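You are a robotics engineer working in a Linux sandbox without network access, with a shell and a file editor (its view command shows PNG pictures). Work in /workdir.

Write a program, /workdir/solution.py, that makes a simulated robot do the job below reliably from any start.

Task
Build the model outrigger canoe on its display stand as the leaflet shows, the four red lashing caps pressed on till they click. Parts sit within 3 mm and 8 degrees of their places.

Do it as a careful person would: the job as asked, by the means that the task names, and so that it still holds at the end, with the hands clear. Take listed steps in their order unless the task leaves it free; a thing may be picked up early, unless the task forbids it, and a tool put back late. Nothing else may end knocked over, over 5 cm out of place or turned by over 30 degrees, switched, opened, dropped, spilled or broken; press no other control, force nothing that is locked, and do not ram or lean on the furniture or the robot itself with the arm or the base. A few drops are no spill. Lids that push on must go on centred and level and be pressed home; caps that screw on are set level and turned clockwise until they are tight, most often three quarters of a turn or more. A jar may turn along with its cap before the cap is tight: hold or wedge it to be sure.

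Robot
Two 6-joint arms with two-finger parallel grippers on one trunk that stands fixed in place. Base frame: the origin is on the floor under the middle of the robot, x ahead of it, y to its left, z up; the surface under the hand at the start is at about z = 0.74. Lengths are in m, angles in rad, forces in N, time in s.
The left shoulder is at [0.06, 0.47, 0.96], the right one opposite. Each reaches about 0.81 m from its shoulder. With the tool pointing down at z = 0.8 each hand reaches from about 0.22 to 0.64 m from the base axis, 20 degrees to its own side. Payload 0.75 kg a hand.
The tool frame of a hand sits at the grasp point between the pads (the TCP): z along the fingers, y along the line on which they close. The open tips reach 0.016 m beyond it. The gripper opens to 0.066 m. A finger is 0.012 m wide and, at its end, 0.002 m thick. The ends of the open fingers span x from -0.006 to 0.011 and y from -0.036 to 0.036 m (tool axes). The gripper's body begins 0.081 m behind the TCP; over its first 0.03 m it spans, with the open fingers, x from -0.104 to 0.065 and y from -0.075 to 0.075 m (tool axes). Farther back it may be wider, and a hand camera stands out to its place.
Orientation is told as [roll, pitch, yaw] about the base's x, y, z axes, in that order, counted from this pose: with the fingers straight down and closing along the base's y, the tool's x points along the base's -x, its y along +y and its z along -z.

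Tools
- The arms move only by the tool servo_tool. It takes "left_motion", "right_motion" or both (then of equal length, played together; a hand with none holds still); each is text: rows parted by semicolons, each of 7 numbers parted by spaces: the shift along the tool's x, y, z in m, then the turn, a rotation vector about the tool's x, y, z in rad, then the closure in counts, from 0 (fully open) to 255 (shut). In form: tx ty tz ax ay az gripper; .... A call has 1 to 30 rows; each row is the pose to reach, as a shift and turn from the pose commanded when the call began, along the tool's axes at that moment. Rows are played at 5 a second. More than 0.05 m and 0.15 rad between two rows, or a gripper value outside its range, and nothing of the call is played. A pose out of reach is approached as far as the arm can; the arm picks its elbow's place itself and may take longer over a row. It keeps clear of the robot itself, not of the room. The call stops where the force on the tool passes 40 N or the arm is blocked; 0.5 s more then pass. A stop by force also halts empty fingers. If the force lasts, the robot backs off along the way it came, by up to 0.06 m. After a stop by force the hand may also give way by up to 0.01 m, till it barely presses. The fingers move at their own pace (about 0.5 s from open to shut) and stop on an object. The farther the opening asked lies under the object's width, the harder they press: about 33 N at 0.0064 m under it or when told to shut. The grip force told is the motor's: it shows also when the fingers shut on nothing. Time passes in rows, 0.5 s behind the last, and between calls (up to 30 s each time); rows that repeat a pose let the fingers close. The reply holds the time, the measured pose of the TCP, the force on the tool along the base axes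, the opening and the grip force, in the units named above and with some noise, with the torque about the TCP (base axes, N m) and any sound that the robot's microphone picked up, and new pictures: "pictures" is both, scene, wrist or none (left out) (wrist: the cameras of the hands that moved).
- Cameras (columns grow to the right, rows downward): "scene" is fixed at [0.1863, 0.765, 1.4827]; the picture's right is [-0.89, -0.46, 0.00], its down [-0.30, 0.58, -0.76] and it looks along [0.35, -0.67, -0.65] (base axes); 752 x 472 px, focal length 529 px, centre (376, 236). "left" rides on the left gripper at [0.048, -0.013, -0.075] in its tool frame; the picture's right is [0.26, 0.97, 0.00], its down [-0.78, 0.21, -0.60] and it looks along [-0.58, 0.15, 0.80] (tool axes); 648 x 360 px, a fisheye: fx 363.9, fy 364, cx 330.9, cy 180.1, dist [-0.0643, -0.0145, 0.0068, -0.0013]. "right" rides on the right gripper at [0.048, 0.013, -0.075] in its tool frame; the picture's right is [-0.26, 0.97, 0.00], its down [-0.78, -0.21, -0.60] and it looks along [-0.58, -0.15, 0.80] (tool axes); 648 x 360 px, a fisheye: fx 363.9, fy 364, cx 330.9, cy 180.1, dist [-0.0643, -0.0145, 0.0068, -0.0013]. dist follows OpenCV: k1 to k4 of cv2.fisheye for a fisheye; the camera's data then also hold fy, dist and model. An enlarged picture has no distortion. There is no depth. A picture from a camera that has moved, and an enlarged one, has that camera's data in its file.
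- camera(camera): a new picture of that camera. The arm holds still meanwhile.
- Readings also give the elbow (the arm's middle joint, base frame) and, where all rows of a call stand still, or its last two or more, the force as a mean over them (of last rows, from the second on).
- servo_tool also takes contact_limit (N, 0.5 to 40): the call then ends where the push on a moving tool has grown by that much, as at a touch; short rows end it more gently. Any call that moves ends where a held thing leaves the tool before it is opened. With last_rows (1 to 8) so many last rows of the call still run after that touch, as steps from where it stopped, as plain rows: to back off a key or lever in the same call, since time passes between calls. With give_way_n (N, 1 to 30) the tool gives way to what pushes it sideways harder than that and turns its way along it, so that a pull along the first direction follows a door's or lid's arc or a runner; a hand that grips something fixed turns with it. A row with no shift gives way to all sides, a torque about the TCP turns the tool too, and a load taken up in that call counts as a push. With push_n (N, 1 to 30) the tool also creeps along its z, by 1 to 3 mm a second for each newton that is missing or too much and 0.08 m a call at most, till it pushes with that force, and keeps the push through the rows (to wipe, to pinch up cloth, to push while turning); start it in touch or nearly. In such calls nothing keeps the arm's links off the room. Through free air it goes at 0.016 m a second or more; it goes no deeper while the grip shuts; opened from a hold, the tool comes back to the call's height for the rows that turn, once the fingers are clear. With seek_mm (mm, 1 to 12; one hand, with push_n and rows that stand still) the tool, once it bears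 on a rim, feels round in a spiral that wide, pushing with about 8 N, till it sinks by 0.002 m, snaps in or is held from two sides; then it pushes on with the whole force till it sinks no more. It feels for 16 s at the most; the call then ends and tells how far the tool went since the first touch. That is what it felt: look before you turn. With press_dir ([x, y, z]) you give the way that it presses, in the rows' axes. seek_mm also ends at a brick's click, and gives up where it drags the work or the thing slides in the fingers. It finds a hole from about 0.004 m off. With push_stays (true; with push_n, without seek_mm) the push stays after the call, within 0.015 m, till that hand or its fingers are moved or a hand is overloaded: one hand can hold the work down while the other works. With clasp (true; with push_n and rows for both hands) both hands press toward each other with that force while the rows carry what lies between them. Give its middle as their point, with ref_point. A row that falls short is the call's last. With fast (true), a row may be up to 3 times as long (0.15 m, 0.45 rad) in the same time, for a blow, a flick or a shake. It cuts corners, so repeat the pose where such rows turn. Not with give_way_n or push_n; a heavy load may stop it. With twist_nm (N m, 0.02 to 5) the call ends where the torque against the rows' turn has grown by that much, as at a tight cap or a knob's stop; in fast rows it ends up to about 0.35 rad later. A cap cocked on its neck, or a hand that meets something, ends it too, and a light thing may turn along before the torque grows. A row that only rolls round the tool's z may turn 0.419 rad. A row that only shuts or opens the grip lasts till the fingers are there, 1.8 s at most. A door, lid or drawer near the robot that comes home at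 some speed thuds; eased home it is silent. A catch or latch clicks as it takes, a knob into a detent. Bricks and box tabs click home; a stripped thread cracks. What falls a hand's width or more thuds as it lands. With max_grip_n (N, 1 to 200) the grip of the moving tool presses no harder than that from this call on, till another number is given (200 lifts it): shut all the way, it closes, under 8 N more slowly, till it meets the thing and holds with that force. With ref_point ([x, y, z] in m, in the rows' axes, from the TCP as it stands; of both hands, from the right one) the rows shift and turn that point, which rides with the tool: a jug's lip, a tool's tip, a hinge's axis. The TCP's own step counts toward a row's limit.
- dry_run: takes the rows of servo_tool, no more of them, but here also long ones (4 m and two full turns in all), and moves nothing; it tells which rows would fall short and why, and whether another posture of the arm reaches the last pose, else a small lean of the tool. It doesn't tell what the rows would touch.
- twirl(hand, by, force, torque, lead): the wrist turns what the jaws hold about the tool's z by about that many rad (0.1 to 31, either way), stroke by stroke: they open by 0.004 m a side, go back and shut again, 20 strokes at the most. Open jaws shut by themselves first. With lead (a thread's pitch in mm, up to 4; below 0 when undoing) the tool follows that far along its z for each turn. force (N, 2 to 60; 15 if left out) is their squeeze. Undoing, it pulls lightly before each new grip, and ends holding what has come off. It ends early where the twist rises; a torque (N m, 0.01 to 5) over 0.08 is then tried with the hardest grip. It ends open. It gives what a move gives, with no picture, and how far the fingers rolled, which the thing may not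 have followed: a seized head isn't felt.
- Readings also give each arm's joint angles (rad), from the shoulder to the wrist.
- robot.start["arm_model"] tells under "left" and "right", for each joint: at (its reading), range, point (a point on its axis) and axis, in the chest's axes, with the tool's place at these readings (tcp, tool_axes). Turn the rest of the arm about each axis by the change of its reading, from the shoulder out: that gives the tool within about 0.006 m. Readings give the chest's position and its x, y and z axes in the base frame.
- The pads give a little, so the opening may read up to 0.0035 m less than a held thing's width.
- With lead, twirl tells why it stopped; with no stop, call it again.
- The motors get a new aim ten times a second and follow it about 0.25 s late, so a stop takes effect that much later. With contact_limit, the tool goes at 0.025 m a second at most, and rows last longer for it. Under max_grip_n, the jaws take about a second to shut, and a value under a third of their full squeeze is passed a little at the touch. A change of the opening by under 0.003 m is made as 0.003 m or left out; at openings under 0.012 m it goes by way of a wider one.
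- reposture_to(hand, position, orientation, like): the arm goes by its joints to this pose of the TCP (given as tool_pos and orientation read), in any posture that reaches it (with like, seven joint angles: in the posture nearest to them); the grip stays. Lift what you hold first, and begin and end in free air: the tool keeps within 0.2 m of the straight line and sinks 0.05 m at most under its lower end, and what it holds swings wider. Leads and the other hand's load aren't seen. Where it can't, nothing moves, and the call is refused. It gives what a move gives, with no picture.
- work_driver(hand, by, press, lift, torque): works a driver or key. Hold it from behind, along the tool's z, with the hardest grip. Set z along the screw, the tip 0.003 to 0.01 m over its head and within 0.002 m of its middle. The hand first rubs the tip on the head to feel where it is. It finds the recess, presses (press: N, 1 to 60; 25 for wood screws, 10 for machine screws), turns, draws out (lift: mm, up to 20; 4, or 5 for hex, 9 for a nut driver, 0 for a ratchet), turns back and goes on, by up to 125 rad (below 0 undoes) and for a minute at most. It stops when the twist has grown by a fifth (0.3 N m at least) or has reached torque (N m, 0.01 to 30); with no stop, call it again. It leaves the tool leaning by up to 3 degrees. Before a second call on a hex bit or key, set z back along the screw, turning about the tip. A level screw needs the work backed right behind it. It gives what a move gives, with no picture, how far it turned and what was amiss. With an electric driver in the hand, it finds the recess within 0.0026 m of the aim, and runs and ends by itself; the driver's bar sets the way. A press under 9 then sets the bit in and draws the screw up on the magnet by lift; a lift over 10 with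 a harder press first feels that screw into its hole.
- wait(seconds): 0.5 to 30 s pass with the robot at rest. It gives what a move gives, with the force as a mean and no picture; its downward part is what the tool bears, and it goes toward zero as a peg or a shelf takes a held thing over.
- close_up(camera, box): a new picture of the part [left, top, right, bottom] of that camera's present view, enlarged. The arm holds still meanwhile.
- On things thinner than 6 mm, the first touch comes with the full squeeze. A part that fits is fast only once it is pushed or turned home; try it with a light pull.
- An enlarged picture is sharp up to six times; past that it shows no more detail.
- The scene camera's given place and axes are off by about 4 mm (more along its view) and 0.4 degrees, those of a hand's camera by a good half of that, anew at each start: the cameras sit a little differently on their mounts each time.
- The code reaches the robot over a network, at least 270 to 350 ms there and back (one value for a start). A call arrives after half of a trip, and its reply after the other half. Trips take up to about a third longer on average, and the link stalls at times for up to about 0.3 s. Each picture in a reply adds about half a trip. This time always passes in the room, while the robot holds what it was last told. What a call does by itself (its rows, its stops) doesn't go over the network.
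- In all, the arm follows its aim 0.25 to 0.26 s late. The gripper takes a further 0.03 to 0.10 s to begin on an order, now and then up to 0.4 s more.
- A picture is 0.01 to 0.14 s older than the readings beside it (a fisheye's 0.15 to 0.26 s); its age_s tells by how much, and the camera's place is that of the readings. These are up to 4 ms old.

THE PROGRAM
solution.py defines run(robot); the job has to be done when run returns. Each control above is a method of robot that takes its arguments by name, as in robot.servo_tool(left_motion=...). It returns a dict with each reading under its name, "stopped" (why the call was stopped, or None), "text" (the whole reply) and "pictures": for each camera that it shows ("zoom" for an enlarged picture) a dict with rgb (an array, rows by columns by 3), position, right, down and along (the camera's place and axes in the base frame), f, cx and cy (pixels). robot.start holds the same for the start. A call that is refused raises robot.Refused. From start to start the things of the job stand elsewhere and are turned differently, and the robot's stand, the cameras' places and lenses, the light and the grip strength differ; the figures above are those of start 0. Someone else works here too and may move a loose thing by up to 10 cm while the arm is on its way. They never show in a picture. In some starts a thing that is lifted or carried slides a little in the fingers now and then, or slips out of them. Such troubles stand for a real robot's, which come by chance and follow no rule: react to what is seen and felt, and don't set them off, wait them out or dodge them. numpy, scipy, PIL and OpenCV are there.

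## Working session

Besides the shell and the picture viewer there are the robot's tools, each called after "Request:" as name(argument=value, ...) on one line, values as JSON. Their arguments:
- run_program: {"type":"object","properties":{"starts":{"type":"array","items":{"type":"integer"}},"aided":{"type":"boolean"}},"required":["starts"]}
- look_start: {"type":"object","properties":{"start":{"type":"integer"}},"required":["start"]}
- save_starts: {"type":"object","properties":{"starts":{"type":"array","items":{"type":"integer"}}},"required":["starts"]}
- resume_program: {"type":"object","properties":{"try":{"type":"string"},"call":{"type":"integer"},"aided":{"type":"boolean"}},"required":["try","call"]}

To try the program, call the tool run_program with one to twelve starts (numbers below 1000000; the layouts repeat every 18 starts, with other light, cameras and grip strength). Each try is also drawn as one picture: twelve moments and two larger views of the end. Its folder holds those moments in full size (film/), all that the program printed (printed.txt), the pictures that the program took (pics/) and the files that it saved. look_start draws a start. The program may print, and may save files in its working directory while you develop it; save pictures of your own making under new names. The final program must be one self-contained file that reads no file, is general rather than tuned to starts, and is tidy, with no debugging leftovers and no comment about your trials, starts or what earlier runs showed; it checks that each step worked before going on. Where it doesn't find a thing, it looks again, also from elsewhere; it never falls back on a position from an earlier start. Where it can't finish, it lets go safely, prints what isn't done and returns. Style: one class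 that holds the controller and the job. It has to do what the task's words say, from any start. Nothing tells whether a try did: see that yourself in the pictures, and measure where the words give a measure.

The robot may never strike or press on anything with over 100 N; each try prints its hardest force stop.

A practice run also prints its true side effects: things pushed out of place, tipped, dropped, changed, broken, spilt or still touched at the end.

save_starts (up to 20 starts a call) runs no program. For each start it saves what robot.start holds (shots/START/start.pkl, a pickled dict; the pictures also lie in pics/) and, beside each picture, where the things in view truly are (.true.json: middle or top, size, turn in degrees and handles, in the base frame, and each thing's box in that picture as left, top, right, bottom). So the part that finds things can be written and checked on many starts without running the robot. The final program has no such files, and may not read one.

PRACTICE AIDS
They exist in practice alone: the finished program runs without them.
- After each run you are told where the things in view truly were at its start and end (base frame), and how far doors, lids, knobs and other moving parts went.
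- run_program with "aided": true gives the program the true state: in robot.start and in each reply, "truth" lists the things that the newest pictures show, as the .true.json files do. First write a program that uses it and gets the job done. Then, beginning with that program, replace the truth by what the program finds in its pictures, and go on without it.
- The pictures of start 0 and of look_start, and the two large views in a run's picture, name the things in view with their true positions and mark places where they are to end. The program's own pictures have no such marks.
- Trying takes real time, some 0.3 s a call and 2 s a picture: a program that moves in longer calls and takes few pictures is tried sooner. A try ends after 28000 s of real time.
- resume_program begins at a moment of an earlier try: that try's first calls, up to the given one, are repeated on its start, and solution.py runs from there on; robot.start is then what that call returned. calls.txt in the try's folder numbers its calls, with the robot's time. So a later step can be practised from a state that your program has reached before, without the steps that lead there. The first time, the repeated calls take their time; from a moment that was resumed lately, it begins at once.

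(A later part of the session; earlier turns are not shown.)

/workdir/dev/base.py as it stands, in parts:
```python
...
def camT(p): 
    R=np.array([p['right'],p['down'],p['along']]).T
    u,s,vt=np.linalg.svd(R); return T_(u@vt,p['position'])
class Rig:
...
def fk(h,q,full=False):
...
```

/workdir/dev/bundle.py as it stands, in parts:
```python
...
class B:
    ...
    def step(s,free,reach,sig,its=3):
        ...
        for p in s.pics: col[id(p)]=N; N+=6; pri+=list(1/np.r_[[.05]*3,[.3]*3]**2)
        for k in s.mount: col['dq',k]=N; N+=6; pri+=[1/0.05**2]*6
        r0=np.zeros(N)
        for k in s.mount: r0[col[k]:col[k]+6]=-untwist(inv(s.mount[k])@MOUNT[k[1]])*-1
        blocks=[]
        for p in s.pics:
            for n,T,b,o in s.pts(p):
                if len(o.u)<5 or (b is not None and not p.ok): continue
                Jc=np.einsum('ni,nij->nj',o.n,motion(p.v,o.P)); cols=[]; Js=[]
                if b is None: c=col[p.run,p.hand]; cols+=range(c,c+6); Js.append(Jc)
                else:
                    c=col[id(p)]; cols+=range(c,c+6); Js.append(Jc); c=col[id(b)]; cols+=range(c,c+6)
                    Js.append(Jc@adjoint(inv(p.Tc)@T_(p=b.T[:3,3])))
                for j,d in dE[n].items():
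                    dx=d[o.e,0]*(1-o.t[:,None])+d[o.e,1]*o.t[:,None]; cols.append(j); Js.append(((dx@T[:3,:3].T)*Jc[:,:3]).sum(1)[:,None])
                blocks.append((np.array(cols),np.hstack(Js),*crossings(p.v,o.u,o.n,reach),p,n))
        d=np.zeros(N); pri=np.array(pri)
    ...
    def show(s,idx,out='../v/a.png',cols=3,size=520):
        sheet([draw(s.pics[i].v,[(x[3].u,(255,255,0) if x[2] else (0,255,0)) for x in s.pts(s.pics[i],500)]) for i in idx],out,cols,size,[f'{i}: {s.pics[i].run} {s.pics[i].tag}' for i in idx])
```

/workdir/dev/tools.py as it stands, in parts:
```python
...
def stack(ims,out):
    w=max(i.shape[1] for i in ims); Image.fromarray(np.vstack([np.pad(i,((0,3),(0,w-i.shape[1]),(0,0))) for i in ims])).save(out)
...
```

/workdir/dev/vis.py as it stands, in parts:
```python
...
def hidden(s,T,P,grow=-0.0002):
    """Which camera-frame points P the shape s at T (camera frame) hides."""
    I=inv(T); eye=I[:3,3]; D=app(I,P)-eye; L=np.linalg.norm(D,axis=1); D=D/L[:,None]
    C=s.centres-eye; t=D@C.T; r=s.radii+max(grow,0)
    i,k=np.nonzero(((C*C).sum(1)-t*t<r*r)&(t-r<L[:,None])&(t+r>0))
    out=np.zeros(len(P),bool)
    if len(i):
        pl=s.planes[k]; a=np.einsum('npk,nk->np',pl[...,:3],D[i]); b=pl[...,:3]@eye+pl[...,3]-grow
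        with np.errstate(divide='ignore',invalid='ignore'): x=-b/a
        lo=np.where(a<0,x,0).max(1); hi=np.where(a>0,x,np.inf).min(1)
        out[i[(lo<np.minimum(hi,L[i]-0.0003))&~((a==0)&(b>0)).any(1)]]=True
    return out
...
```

View /workdir/v/a.png

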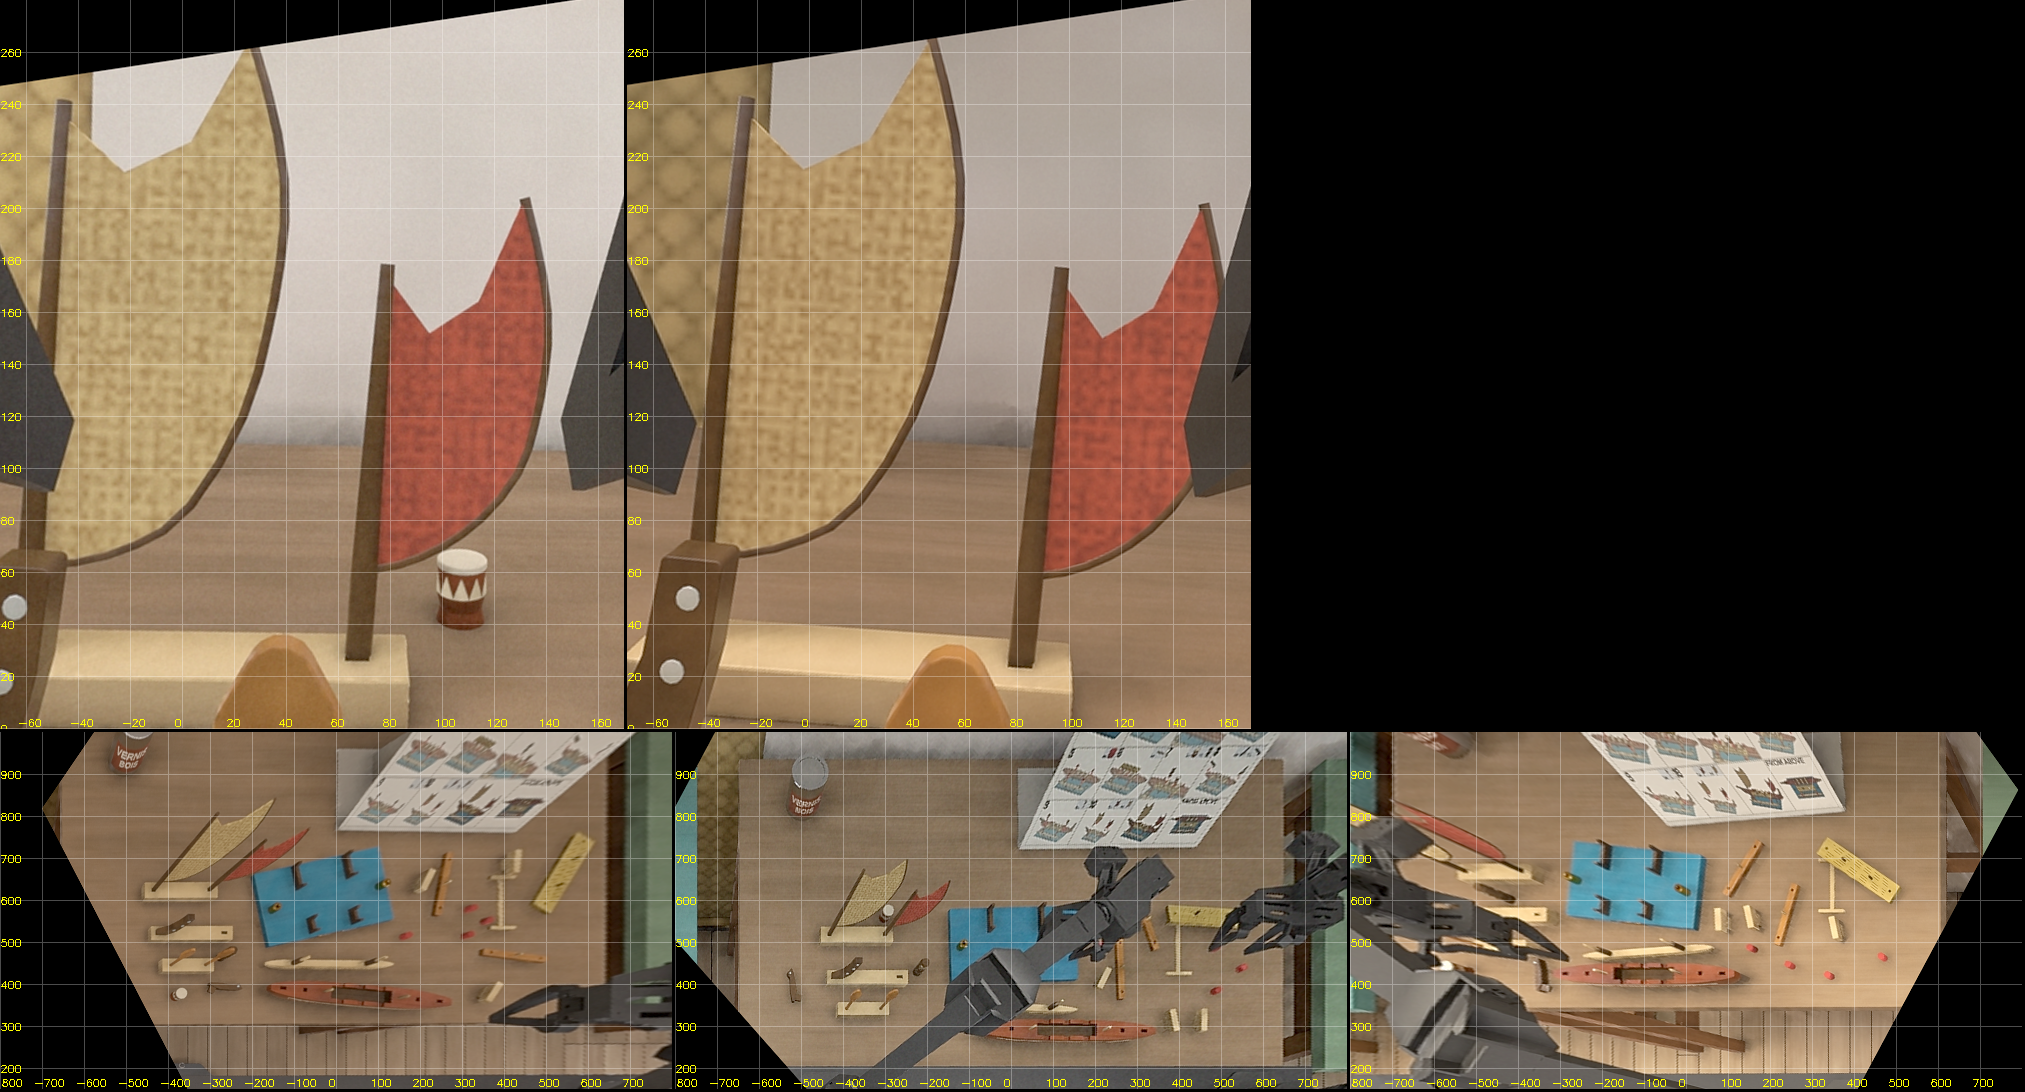

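```bash
mkdir -p /workdir/src; cd /workdir/src; cat > geo.py <<'E'
import itertools
import math
from types import SimpleNamespace as Record

import cv2
import numpy as np
from scipy.spatial import ConvexHull
from scipy.spatial.transform import Rotation

# ------------------------------------------------------------------ geometry

MM = 1e-3
X, Y, Z = np.eye(3)
DOWN = np.diag([-1.0, 1.0, -1.0])
TABLE = 0.74
norm = np.linalg.norm


def unit(v):
    return v / np.maximum(norm(v, axis=-1, keepdims=True), 1e-12)


def rotation(vector):
    return cv2.Rodrigues(np.asarray(vector, float))[0]


def frame(R=np.eye(3), p=(0, 0, 0)):
    T = np.eye(4)
    T[:3, :3], T[:3, 3] = R, p
    return T


def placed(x=0, y=0, z=0, yaw=0):
    """A frame at a place given in mm, turned about the vertical."""
    return frame(rotation(Z * yaw), np.array([x, y, z]) * MM)


def inverse(T):
    return frame(T[:3, :3].T, -T[:3, :3].T @ T[:3, 3])


def apply(T, points):
    return points @ T[:3, :3].T + T[:3, 3]


def shifted(T, shift):
    return frame(T[:3, :3], T[:3, 3] + shift)


def twist(d):
    """The frame for six numbers: a shift and a rotation vector."""
    return frame(rotation(d[3:]), d[:3])


def untwist(T):
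    return np.concatenate([T[:3, 3], Rotation.from_matrix(T[:3, :3]).as_rotvec()])


def adjoint(T):
    """Carries a twist from the frame T into its parent frame."""
    (x, y, z), A = T[:3, 3], np.zeros((6, 6))
    A[:3, :3] = A[3:, 3:] = T[:3, :3]
    A[:3, 3:] = np.array([[0, -z, y], [z, 0, -x], [-y, x, 0]]) @ T[:3, :3]
    return A


def between(A, B, share):
    d = untwist(inverse(A) @ B)
    return A @ twist(d * share)


def angle(A, B):
    """The angle by which the frames A and B are turned against each other."""
    return math.acos(min(1, max(-1, ((A[:3, :3] * B[:3, :3]).sum() - 1) / 2)))


def heading(T):
    return math.atan2(T[1, 0], T[0, 0])


def spread(shift, turn):
    """The covariance of a twist from its standard deviations (mm, rad)."""
    return np.diag(np.r_[np.broadcast_to(shift, 3) * MM, np.broadcast_to(turn, 3)] ** 2)


# ------------------------------------------------------------------ the arms

HANDS = ("left", "right")
OTHER = {"left": "right", "right": "left"}
SIDE = {"left": 1, "right": -1}
SHOULDER = {hand: np.array([0.06, 0.47 * SIDE[hand], 0.96]) for hand in HANDS}
UPPER_ARM, FOREARM, HAND = np.array([0.06, 0, 0.3]), 0.3, 0.2
JOINT_RANGE = np.array([[-2.0, -1.7, 0.35, -2.9, 0.22, -2.98], [2.0, 1.19, 3.0, 2.9, 2.16, 2.98]])


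def links(hand, q):
    """The frames of the six joints, and last that of the tool."""
    s = -SIDE[hand]
    steps = ((Z * s, SHOULDER[hand]), (Y, 0 * Z), (Y, UPPER_ARM), (Z * s, Z * FOREARM), (Y, 0 * Z), (Z * s, 0 * Z))
    frames = [np.eye(4)]
    for (axis, offset), turn in zip(steps, q):
        frames.append(frames[-1] @ frame(rotation(axis * turn), offset))
    return frames[1:] + [frames[-1] @ frame(p=Z * HAND)]


def tool_at(hand, q):
    return links(hand, q)[-1]


def jacobian(hand, q):
    """The tool's twist, in its own frame, per turn of each joint."""
    *joints, tool = links(hand, q)
    back, s = inverse(tool), -SIDE[hand]
    return np.array([adjoint(back @ T)[:, k] * sign for T, k, sign in zip(joints, (5, 4, 4, 5, 4, 5), (s, 1, 1, s, 1, s))]).T


def joints_for(hand, T):
    """The joint angles, elbow up, that put the tool at T or stretch the arm toward it."""
    x, y, z = T[:3, 3] - T[:3, 2] * HAND - SHOULDER[hand]
    upper, out = math.hypot(UPPER_ARM[0], UPPER_ARM[2]), math.hypot(x, y)
    far = min(max(math.hypot(out, z), 0.05), upper + FOREARM - 1e-6)
    swing, slope = math.atan2(y, x), math.atan2(out, z)
    lift = slope - math.acos((upper**2 + far**2 - FOREARM**2) / (2 * upper * far)) - math.atan2(UPPER_ARM[0], UPPER_ARM[2])
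    pitch = slope + math.acos((FOREARM**2 + far**2 - upper**2) / (2 * FOREARM * far))
    R = (rotation(Z * swing) @ rotation(Y * pitch)).T @ T[:3, :3]
    s, bend = -SIDE[hand], math.acos(min(1, max(-1, R[2, 2])))
    return np.array([s * swing, lift, pitch - lift, s * math.atan2(R[1, 2], R[0, 2]), bend, s * math.atan2(R[2, 1], -R[2, 0])])


def leeway(q):
    """How far the nearest joint is from the end of its usable range."""
    return min((q - JOINT_RANGE[0]).min(), (JOINT_RANGE[1] - q).min())
E
cat > forms.py <<'E'
from geo import *

# ------------------------------------------------------------------ shapes (given in mm)

FACES = 26


def loft(rings, tone=None, lumps=None):
    """A piece through rings of corners: its edges (two ends, two face normals) and its convex lumps."""
    V = np.array(rings, float) * MM
    W = np.roll(V, -1, 1)
    ends = np.cross(V, W).sum(1)[:, None] + 0 * V
    N = unit(np.concatenate([-ends[:1], np.cross(W[1:] - V[:-1], V[1:] - W[:-1]), ends[-1:]]))
    N = N * np.sign((ends[0, 0] + ends[-1, 0]) @ (V[-1].mean(0) - V[0].mean(0)))
    around = np.stack([V, W, N[:-1], N[1:]], 2).reshape(-1, 4, 3)
    along = np.stack([V[:-1], V[1:], N[1:-1], np.roll(N[1:-1], 1, 1)], 2).reshape(-1, 4, 3)
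    lumps = [V[:, corners] for corners in lumps] if lumps else [V[i:i + 2] for i in range(len(V) - 1)]
    return Record(edges=np.concatenate([around, along]), lumps=[lump.reshape(-1, 3) for lump in lumps], tone=tone)


def oblong(x0, x1, y0, y1, z):
    return [(x0, y0, z), (x1, y0, z), (x1, y1, z), (x0, y1, z)]


def circle(x, y, z, radius, count=24):
    turn = np.arange(count) * 2 * np.pi / count
    return np.c_[x + radius * np.cos(turn), y + radius * np.sin(turn), np.full(count, z)]


def box(x0, x1, y0, y1, z0, z1, tone=None):
    return loft([oblong(x0, x1, y0, y1, z0), oblong(x0, x1, y0, y1, z1)], tone)


def lathe(x, y, profile, tone=None):
    return loft([circle(x, y, z, radius) for radius, z in profile], tone)


def peg(x, radius, foot, top, tone=None):
    return lathe(x, 0, [(radius, foot), (radius, top - 1.5), (radius - 1, top)], tone)


def slab(outline, half, tone=None, lumps=None):
    return loft([[(x, y, z) for x, z in outline] for y in (-half, half)], tone, lumps)


def boat(stations, section, deck, tone):
    """A body with a flat deck, alike at both ends, from stations (x, half width, keel height)."""
    section = [*section, *[(-a, b) for a, b in section[::-1]]]
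    return loft([[(end * x, w * a, keel + (deck - keel) * b) for a, b in section]
                 for end in (-1, 1) for x, w, keel in stations[::end]], tone)


def mark(points, normal=Z, closed=True):
    """A line on a surface, such as the rim of a hole."""
    P = np.array(points, float) * MM
    N = np.broadcast_to(normal, P.shape)
    edges = np.stack([P, np.roll(P, -1, 0), N, 0 * N], 1)
    return Record(edges=edges if closed else edges[:-1], lumps=[], tone=None)


def dots(centres, radius, half):
    """Round inlays on both faces of a slab."""
    return [mark(circle(x, z, side * half, radius, 12)[:, [0, 2, 1]], side * Y) for x, z in centres for side in (-1, 1)]


def shape(*pieces, cuts=()):
    """Joins pieces to a shape; edges within the boxes in cuts are left out."""
    edges = np.concatenate([piece.edges for piece in pieces])
    lumps = [lump for piece in pieces for lump in piece.lumps]
    tones = [piece.tone for piece in pieces for _ in piece.lumps]
    planes, skin = np.tile([0, 0, 0, -1.0], (len(lumps), FACES, 1)), []
    for i, lump in enumerate(lumps):
        hull = ConvexHull(lump)
        a, b, c = lump[hull.simplices.T]
        _, first, face = np.unique(hull.equations[:, :3].round(2) + 0.0, axis=0, return_index=True, return_inverse=True)
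        largest = np.argsort(-np.bincount(face.ravel(), norm(np.cross(b - a, c - a), axis=1)))[:FACES]
        planes[i, :len(largest)] = hull.equations[first[largest]]
        for corners, plane in zip(lump[hull.simplices], hull.equations):
            n = int(norm(corners - np.roll(corners, 1, 0), axis=1).max() / (4 * MM)) + 1
            u, v = np.triu_indices(n + 1)
            points = np.c_[u, v - u, n - v] / n @ corners
            skin.append(np.c_[points, np.tile([*plane[:3], i], (len(points), 1))])
    skin = np.concatenate(skin)
    skin = skin[np.unique((skin[:, :3] / (4 * MM)).round(), axis=0, return_index=True)[1]]
    centres = np.array([(lump.min(0) + lump.max(0)) / 2 for lump in lumps])
    corners = np.concatenate(lumps)
    centre = (corners.min(0) + corners.max(0)) / 2
    return Record(edges=edges, sharp=(edges[:, 2] * edges[:, 3]).sum(1) < 0.8, cuts=np.reshape(cuts, (-1, 3, 2)) * MM,
                  planes=planes, centres=centres, radii=np.array([norm(p - c, axis=1).max() for p, c in zip(lumps, centres)]),
                  skin=skin[:, :3], normals=skin[:, 3:6], tones=np.array(tones, object)[skin[:, 6].astype(int)],
                  corners=corners[ConvexHull(corners).vertices], centre=centre, radius=norm(corners - centre, axis=1).max())
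E
cat > shapes.py <<'E'
from forms import *


def stand_shape():
    board, thick = 12, 3.8
    pieces = [box(-150, 150, -87.5 + 0, 87.5 + 0, 0, board, "blue")]
    for s in (-1, 1):
        for x, y, outer, low, high, bed, top in ((60, 55, 28.4, 20.4, 23.6, 24.8, 33.8), (50, -61, 18.7, 10.7, 13.8, 24.6, 33.9)):
            x0, x1 = s * x - thick, s * x + thick
            pieces.append(box(x0, x1, y - outer, y + outer, board, bed, "dark"))
            pieces += [loft([oblong(x0, x1, y + k * low, y + k * outer, bed), oblong(x0, x1, y + k * high, y + k * outer, top)], "dark") for k in (-1, 1)]
        x, y, radius, top = s * 128.4, -4.9, 9.5, 29.5
        pieces += [lathe(x, y, [(radius, board), (radius, top)]), mark(circle(x, y, top, 4.1))]
    return shape(*pieces)


def hull_shape():
    deck, beam, well, notch = 39.6, 23.3, (69.0, 14.4), 7.35
    stations = [(70, beam, 0), (110, 21.7, 0), (140, 19.3, 1.0), (165, 16.2, 5.2), (185, 12.9, 14.4), (205, 7.2, 25.5)]
    pieces = [boat(stations, [(0.61, 0), (0.92, 0.35), (1, 1)], deck, "rust"), mark(oblong(-well[0], well[0], -well[1], well[1], deck))]
    for x, a, b in ((128.2, 4.75, 4.75), (178.1, 7.25, 3.75), (-128.2, 4.75, 4.75), (-178.1, 7.25, 3.75)):
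        pieces.append(mark(oblong(x - a, x + a, -b, b, deck)))
    pieces += [peg(x, 3.0, deck, 59, "pale") for x in (-85, 85)]
    for x, j, k in itertools.product((-46, 0, 46), (-1, 1), (-1, 1)):
        pieces.append(mark([(x + j * notch, k * well[1], deck), (x + j * notch, k * beam, deck)], closed=False))
    return shape(*pieces, cuts=[(x - 7, x + 7, -30, 30, 38, 42) for x in (-46, 0, 46)])


def float_shape():
    deck, post, top = 17.4, 6.0, 39.1
    stations = [(90, 10.1, 0), (115, 9.4, 0.3), (135, 6.7, 5.0), (150, 2.3, 11.9)]
    pieces = [boat(stations, [(0.6, 0), (0.9, 0.2), (1, 0.73), (0.7, 1)], deck, "pale")]
    for x in (-85, 85):
        pieces += [lathe(x, 0, [(post, deck), (post, top)], "dark"), peg(x, 3.0, top, 59, "pale")]
    return shape(*pieces)


def seat_shape():
    half, length, key, step, top = 6.9, 25.9, 14.0, 9.2, 21.8
    return shape(box(-half, half, -length, length, step, top, "pale"), box(-half, half, -key, key, 0, step, "pale"))


def boom_shape():
    half, length, top, hole = 7.2, 74.6, 8.7, 3.4
    return shape(box(-half, half, -length, length, 0, top, "orange"), peg(0, 2.6, top, 19),
                 *[mark(circle(0, y, top, hole)) for y in (-58, 58)])


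def cap_shape():
    radius = 7.5
    return shape(lathe(0, 0, [(radius, 0), (radius, 15.8)], "red"))


def platform_shape():
    length, half, top, hole = 97.8, 22.8, 9.5, 3.4
    return shape(box(-length, length, -half, half, 0, top, "yellow"), *[peg(x, 2.6, top, 19) for x in (-35.0, 35.0)],
                 *[mark(circle(x, 0, top, hole)) for x in (-85, 85)])


def tiki_shape():
    return shape(lathe(0, 0, [(9.8, 0), (9.3, 12.0), (10.2, 18.8), (8.4, 24.8), (10.2, 27.9), (10.5, 40.9), (7.7, 47.9)], "dark"))


def drum_shape():
    radius, band, top = 12.0, 26, 29.8
    return shape(lathe(0, 0, [(11.4, 0), (10.0, 7.4), (11.5, 14.0), (radius, band)]), lathe(0, 0, [(radius, band), (radius, top)], "white"))


def tenon():
    length, half = 6.5, 3.0
    return box(-length, length, -half, half, -14.0, 0, "dark")


def prow_shape():
    half = 5.9
    outline = [(-16.0, 0), (9.0, 0), (9.0, 6.0), (-15.0, 15.0), (-45.0, 23.0), (-57.0, 32.0), (-62.0, 27.0), (-69.0, 24.0), (-56.0, 16.0), (-35.0, 7.0)]
    return shape(slab(outline, half, "dark", [[0, 1, 2, 3, 9], [3, 4, 8, 9], [4, 5, 6, 8], [6, 7, 8]]), tenon(), *dots([(-58.0, 24.5)], 2.4, half))


def stern_shape():
    half = 5.9
    outline = [(-13.0, 0), (12.0, 0), (26.0, 22.0), (33.0, 52.0), (35.0, 76.0), (20.0, 78.0), (17.0, 48.0), (7.0, 27.0), (-13.0, 7.0)]
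    return shape(slab(outline, half, "dark", [[0, 1, 2, 7, 8], [2, 3, 6, 7], [3, 4, 5, 6]]), tenon(),
                 *dots([(16.0, 29.0), (24.5, 49.5), (27.5, 68.0)], 3.0, half))


def paddle_shape():
    radius, blade = 3.5, [(3.5, 66.0), (10.8, 84.0), (10.0, 100.0), (5.5, 108.0)]
    outline = [*blade, (0, 110), *[(-x, z) for x, z in blade[::-1]]]
    return shape(lathe(0, 0, [(radius, 0), (radius, 68)], "orange"), slab(outline, 2.5, "orange"))


def sail_shape(mast, cloth, tone):
    post = loft([oblong(-w, w, -w, w, z) for w, z in mast], "dark")
    return shape(post, slab(cloth, 1, tone, [[0, 1, 2, 8, 9, 10], [2, 3, 5, 6, 7, 8], [3, 4, 5]]))


def large_sail_shape():
    cloth = [(4, 61.0), (3, 226.0), (24.6, 209.0), (48.5, 222.0), (70.0, 260.0), (86.0, 209.0), (87.5, 161.0), (78.0, 119.0), (59.0, 87.0), (35.0, 69.0), (20.0, 64.0)]
    return sail_shape([(4.0, 0), (4.6, 60), (2.7, 234.0)], cloth, "beige")


def small_sail_shape():
    cloth = [(4, 56.5), (3, 163.0), (17.6, 147.0), (36.3, 161.0), (52.0, 202.0), (62.0, 170.0), (64.5, 140.0), (61.8, 110.0), (47.8, 81.0), (27.0, 64.0), (15.0, 59.0)]
    return sail_shape([(4.0, 0), (4.6, 60), (2.7, 172.0)], cloth, "red")


def rack_shape(length, half, top):
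    return shape(box(-length, length, -half, half, 0, top, "pale"))


def paddle_rack_shape():
    return rack_shape(60.0, 14.0, 22.0)


def post_rack_shape():
    return rack_shape(95.0, 14.0, 19.0)


def sail_rack_shape():
    return rack_shape(82.0, 15.0, 22.0)


def rail_shape():
    half, length, cross, top = 5.0, 65.0, 28.0, 5.0
    return shape(box(-half, half, -length, length, 0, top, "pale"), *[box(-cross, cross, y - half, y + half, 0, top, "pale") for y in (-length, length)])


def finger_shape(side):
    rings = [(-1.5, 8.5, 0, 1.2, 16), (-22.0, 25.0, 5, 22, -40), (-31, 33, 6, 29, -62)]
    return shape(loft([oblong(x0, x1, side * y0, side * y1, z) for x0, x1, y0, y1, z in rings]), cuts=[(-99, 99, -99, 99, -99, -12)])
E
sed -i 's/-87.5 + 0, 87.5 + 0/-175 \/ 2, 175 \/ 2/' shapes.py
cat > sight.py <<'E'
from shapes import *

# ------------------------------------------------------------------ edges in pictures

DIRECTIONS = 12
CHANNELS = np.array([[0.35, 0.45, 0.2], [1.5, -1.5, 0], [0.55, 0.55, -1.1]], np.float32)


def camera_frame(picture):
    u, _, v = np.linalg.svd(np.array([picture["right"], picture["down"], picture["along"]]).T)
    return frame(u @ v, picture["position"])


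def make_view(picture):
    """A pinhole picture as log brightness and two log colour ratios."""
    rgb = np.asarray(picture["rgb"])
    image = np.log(cv2.GaussianBlur(rgb.astype(np.float32), (0, 0), 0.8) + 14) @ CHANNELS.T
    image[..., 1:] = cv2.GaussianBlur(image[..., 1:], (0, 0), 0.8)
    return Record(rgb=rgb, image=image, f=picture["f"], centre=np.array([picture["cx"], picture["cy"]]) - 0.5,
                  size=np.array(rgb.shape[1::-1]), distances=None)


def project(view, points):
    return points[..., :2] / np.maximum(points[..., 2:], 1e-3) * view.f + view.centre


def inside(view, points):
    pixels = project(view, points)
    return (points[..., 2] > 0.03) & (pixels > 4).all(-1) & (pixels < view.size - 5).all(-1)


def hidden(form, T, points, grow):
    """Which camera-frame points the shape at T hides, with its faces moved out by grow."""
    back = inverse(T)
    eye, rays = back[:3, 3], points @ T[:3, :3]
    lengths = norm(rays, axis=1)
    rays = rays / lengths[:, None]
    centres, radii = form.centres - eye, form.radii + max(grow, 0)
    at = rays @ centres.T
    ray, lump = np.nonzero(((centres**2).sum(1) - at**2 < radii**2) & (at - radii < lengths[:, None]) & (at + radii > 0))
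    hit = np.zeros(len(points), bool)
    if len(ray):
        planes = form.planes[lump]
        slope = np.einsum("npk,nk->np", planes[..., :3], rays[ray])
        cross = (grow - planes[..., :3] @ eye - planes[..., 3]) / np.where(slope == 0, 1e-12, slope)
        enter, leave = np.where(slope < 0, cross, 0).max(1), np.where(slope >= 0, cross, np.inf).min(1)
        hit[ray[enter < np.minimum(leave, lengths[ray] - 0.3 * MM)]] = True
    return hit


def unhidden(points, keep, covers):
    for form, T, grow in covers:
        if len(keep):
            keep = keep[~hidden(form, T, points[keep], grow)]
    return keep


def thinned(items, count):
    return items if len(items) <= count else items[np.linspace(0, len(items) - 1, count).astype(int)]


def outline(view, form, T, covers=(), count=300):
    """Points on those edges of the shape at T (camera frame) that the view should show."""
    E = form.edges
    to_eye = unit(inverse(T)[:3, 3] - (E[:, 0] + E[:, 1]) / 2)
    one, two = (E[:, 2] * to_eye).sum(1), (E[:, 3] * to_eye).sum(1)
    rim = ((one > 0) != (two > 0)) & (E[:, 3].any(1) | (one > 0.2))
    edge = np.nonzero(rim | (one > 0.05) & (two > 0.05) & form.sharp)[0]
    a, b = apply(T, E[edge, 0]), apply(T, E[edge, 1])
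    lengths = norm(np.cross(b - a, unit(a + b)), axis=1) * view.f / np.maximum((a + b)[:, 2] / 2, 0.04)
    run = np.r_[0, np.cumsum(lengths)]
    at = np.arange(2, run[-1], 4)
    k = np.searchsorted(run, at) - 1
    edge, share = edge[k], (at - run[k]) / lengths[k]
    local = E[edge, 0] + share[:, None] * (E[edge, 1] - E[edge, 0])
    points = apply(T, local)
    shown = inside(view, points)
    for cut in form.cuts:
        shown &= ~((local > cut[:, 0]) & (local < cut[:, 1])).all(1)
    keep = thinned(unhidden(points, thinned(np.nonzero(shown)[0], 2 * count), [(form, T, -0.2 * MM), *covers]), count)
    edge, points = edge[keep], points[keep]
    ways = unit(E[edge, 1] - E[edge, 0])
    pixels = project(view, points)
    along = unit(project(view, points + 1e-4 * ways @ T[:3, :3].T) - pixels)
    return Record(edge=edge, share=share[keep], local=local[keep], ways=ways, points=points, pixels=pixels, normals=along[:, ::-1] * [-1, 1])


def pixel_motion(view, points):
    """The motion in pixels of camera-frame points per twist of them in that frame."""
    x, y, z = points.T
    gain = view.f / z
    per_shift = np.stack([np.c_[gain, 0 * z, -gain * x / z], np.c_[0 * z, gain, -gain * y / z]], 1)
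    return np.concatenate([per_shift, np.cross(points[:, None], per_shift)], 2)


def edge_distances(view):
    """For each direction, every pixel's distance to the nearest edge of that direction."""
    if view.distances is None:
        smooth = cv2.GaussianBlur(view.image, (0, 0), 0.9)
        gx, gy = (cv2.Sobel(smooth, cv2.CV_32F, *order, scale=1 / 8) for order in ((1, 0), (0, 1)))
        a, b, c = (gx * gx).sum(2), (gx * gy).sum(2), (gy * gy).sum(2)
        turn, size = np.arctan2(2 * b, a - c) / 2, 8000 * np.sqrt((a + c + np.hypot(a - c, 2 * b)) / 2)
        low = max(100, 3.2 * np.median(size[::4, ::4]))
        edges = cv2.Canny(*[np.clip(size * f(turn), -32000, 32000).astype(np.int16) for f in (np.cos, np.sin)], low, 1.7 * low, L2gradient=True) > 0
        aligned = [np.abs((turn * DIRECTIONS / np.pi - i + DIRECTIONS / 2) % DIRECTIONS - DIRECTIONS / 2) < 1.1 for i in range(DIRECTIONS)]
        view.distances = np.stack([np.minimum(cv2.distanceTransform((~(edges & m)).astype(np.uint8), cv2.DIST_L2, 3), 250) for m in aligned])
    return view.distances


def closeness(view, pixels, normals, tolerance):
    """From 1 where a point lies on an edge of its direction down to 0 at the tolerance."""
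    direction = np.round(np.arctan2(normals[..., 1], normals[..., 0]) * DIRECTIONS / np.pi).astype(int) % DIRECTIONS
    at = np.round(pixels).astype(int)
    held = np.clip(at, 0, view.size - 1)
    near = 1 - (edge_distances(view)[direction, held[..., 1], held[..., 0]] / tolerance) ** 2
    return np.where((at == held).all(-1), np.maximum(near, 0), 0.15)


def hunt(view, pixels, normals, motion, covariance, budget=8000):
    """Searches, from coarse to fine, for the change that lays pixels + motion @ change on edges."""
    some = thinned(np.arange(len(pixels)), 160)
    pixels, normals, motion = pixels[some], normals[some], motion[some]
    variance, axes = np.linalg.eigh(covariance)
    basis = axes * np.sqrt(np.maximum(variance, 0))
    across = np.einsum("ni,nij->nj", normals, motion) @ basis
    variance, axes = np.linalg.eigh(across.T @ across / len(pixels))
    basis, reach = basis @ axes[:, :-9:-1], np.sqrt(np.maximum(variance[:-9:-1], 1e-9))
    if reach[0] < 1.2:
        return np.zeros(len(basis))
    moves, step = (motion @ basis).astype(np.float32), 2.0
    while np.prod(2 * np.floor(3 * reach / step + 0.3) + 1) > budget:
        step *= 1.1
    grid = np.meshgrid(*[np.arange(-n, n + 1) * step / r for r, n in zip(reach, np.floor(3 * reach / step + 0.3))])
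    tries = np.stack(grid, -1).reshape(-1, len(reach))
    tries, random = tries[(tries**2).sum(1) < 14], np.random.default_rng(0)
    while True:
        moved = pixels + (moves @ tries.T.astype(np.float32)).transpose(2, 0, 1)
        score = closeness(view, moved, normals, 1.5 * step + 1).mean(1) - 0.005 * (tries**2).sum(1)
        if step < 1.6:
            return basis @ tries[score.argmax()]
        best, rest = [], tries[np.argsort(-score)[:400]]
        while len(rest) and len(best) < 24:
            best.append(rest[0])
            rest = rest[norm((rest - rest[0]) * reach, axis=1) > 0.8 * step]
        scatter = random.normal(size=(len(best), 60, len(reach))) * np.minimum(0.45 * step / reach, 0.6)
        tries, step = np.concatenate([best, (np.array(best)[:, None] + scatter).reshape(-1, len(reach))]), step * 0.65


def crossings(view, pixels, normals, reach):
    """The offsets and strengths of the edges that cross each point's normal."""
    steps = np.arange(-reach - 2, reach + 3, dtype=np.float32)
    lines = [cv2.remap(view.image, ((pixels + a * normals[:, ::-1] * [1, -1])[:, None] + steps[:, None] * normals[:, None]).astype(np.float32),
                       None, cv2.INTER_LINEAR, borderMode=cv2.BORDER_REPLICATE) for a in (-3, -1.5, 0, 1.5, 3)]
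    mean = sum(lines) / len(lines)
    slope, sideways = norm(mean[:, 2:] - mean[:, :-2], axis=2) / 2, norm(lines[3] - lines[1], axis=2)[:, 2:-2] / 3
    a, b, c = slope[:, :-2], slope[:, 1:-1], slope[:, 2:]
    peak = (b >= a) & (b > c)
    offsets = steps[2:-2] + np.where(peak, (a - c) / np.minimum(2 * (a - 2 * b + c), -1e-9), 0)
    return offsets, peak * np.clip((b - 0.008) / 0.05, 0, 1) * np.clip(1.6 - 2 * sideways / (b + 1e-6), 0, 1)


def nearest_crossing(offsets, strengths, expected, width):
    """For each point the likeliest of its crossings, and how far to trust it."""
    odds = strengths * np.exp(-0.5 * ((offsets - expected[:, None]) / width) ** 2)
    best = np.arange(len(odds)), odds.argmax(1)
    return offsets[best], odds[best] / (odds.sum(1) + 0.15)
E
python - <<'E'
import sys,time; sys.path.insert(0,'/workdir/dev')
from sight import *
import base,shapes
q=np.array([.3,.2,1.3,.4,1.1,-.7])
for h in HANDS:
    print(np.abs(tool_at(h,q)-base.fk(h,q)).max(),np.abs(joints_for(h,tool_at(h,q))-q).max(),np.abs(untwist(inverse(tool_at(h,q))@tool_at(h,q+1e-5*q))*1e5-jacobian(h,q)@q).max())
t=time.time()
for n in dir(shapes):
    if n.endswith('_shape') and getattr(shapes,n).__code__.co_argcount==0: s=getattr(shapes,n)(); print(n,len(s.edges),len(s.planes),len(s.skin),end='; ')
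print(time.time()-t)
import timeit; T=tool_at('left',q); print(timeit.timeit(lambda:joints_for('left',T),number=1000),timeit.timeit(lambda:links('left',q),number=1000),timeit.timeit(lambda:untwist(T),number=1000))
E
```

```text
2.220446049250313e-16 4.440892098500626e-16 8.308353612873631e-06
2.220446049250313e-16 4.440892098500626e-16 8.308353612873631e-06
boom_shape 180 3 485; cap_shape 72 1 90; drum_shape 240 4 257; float_shape 504 13 1486; hull_shape 410 15 4692; large_sail_shape 53 5 1241; paddle_rack_shape 12 1 1066; paddle_shape 99 2 286; platform_shape 300 5 1422; post_rack_shape 12 1 1485; prow_shape 66 5 269; rail_shape 36 3 414; sail_rack_shape 12 1 1319; seat_shape 24 2 263; small_sail_shape 53 5 727; stand_shape 348 15 8038; stern_shape 111 4 358; tiki_shape 312 6 291; 0.269655704498291
0.016324934999829566 0.05395365000003949 0.02715409099982935
```

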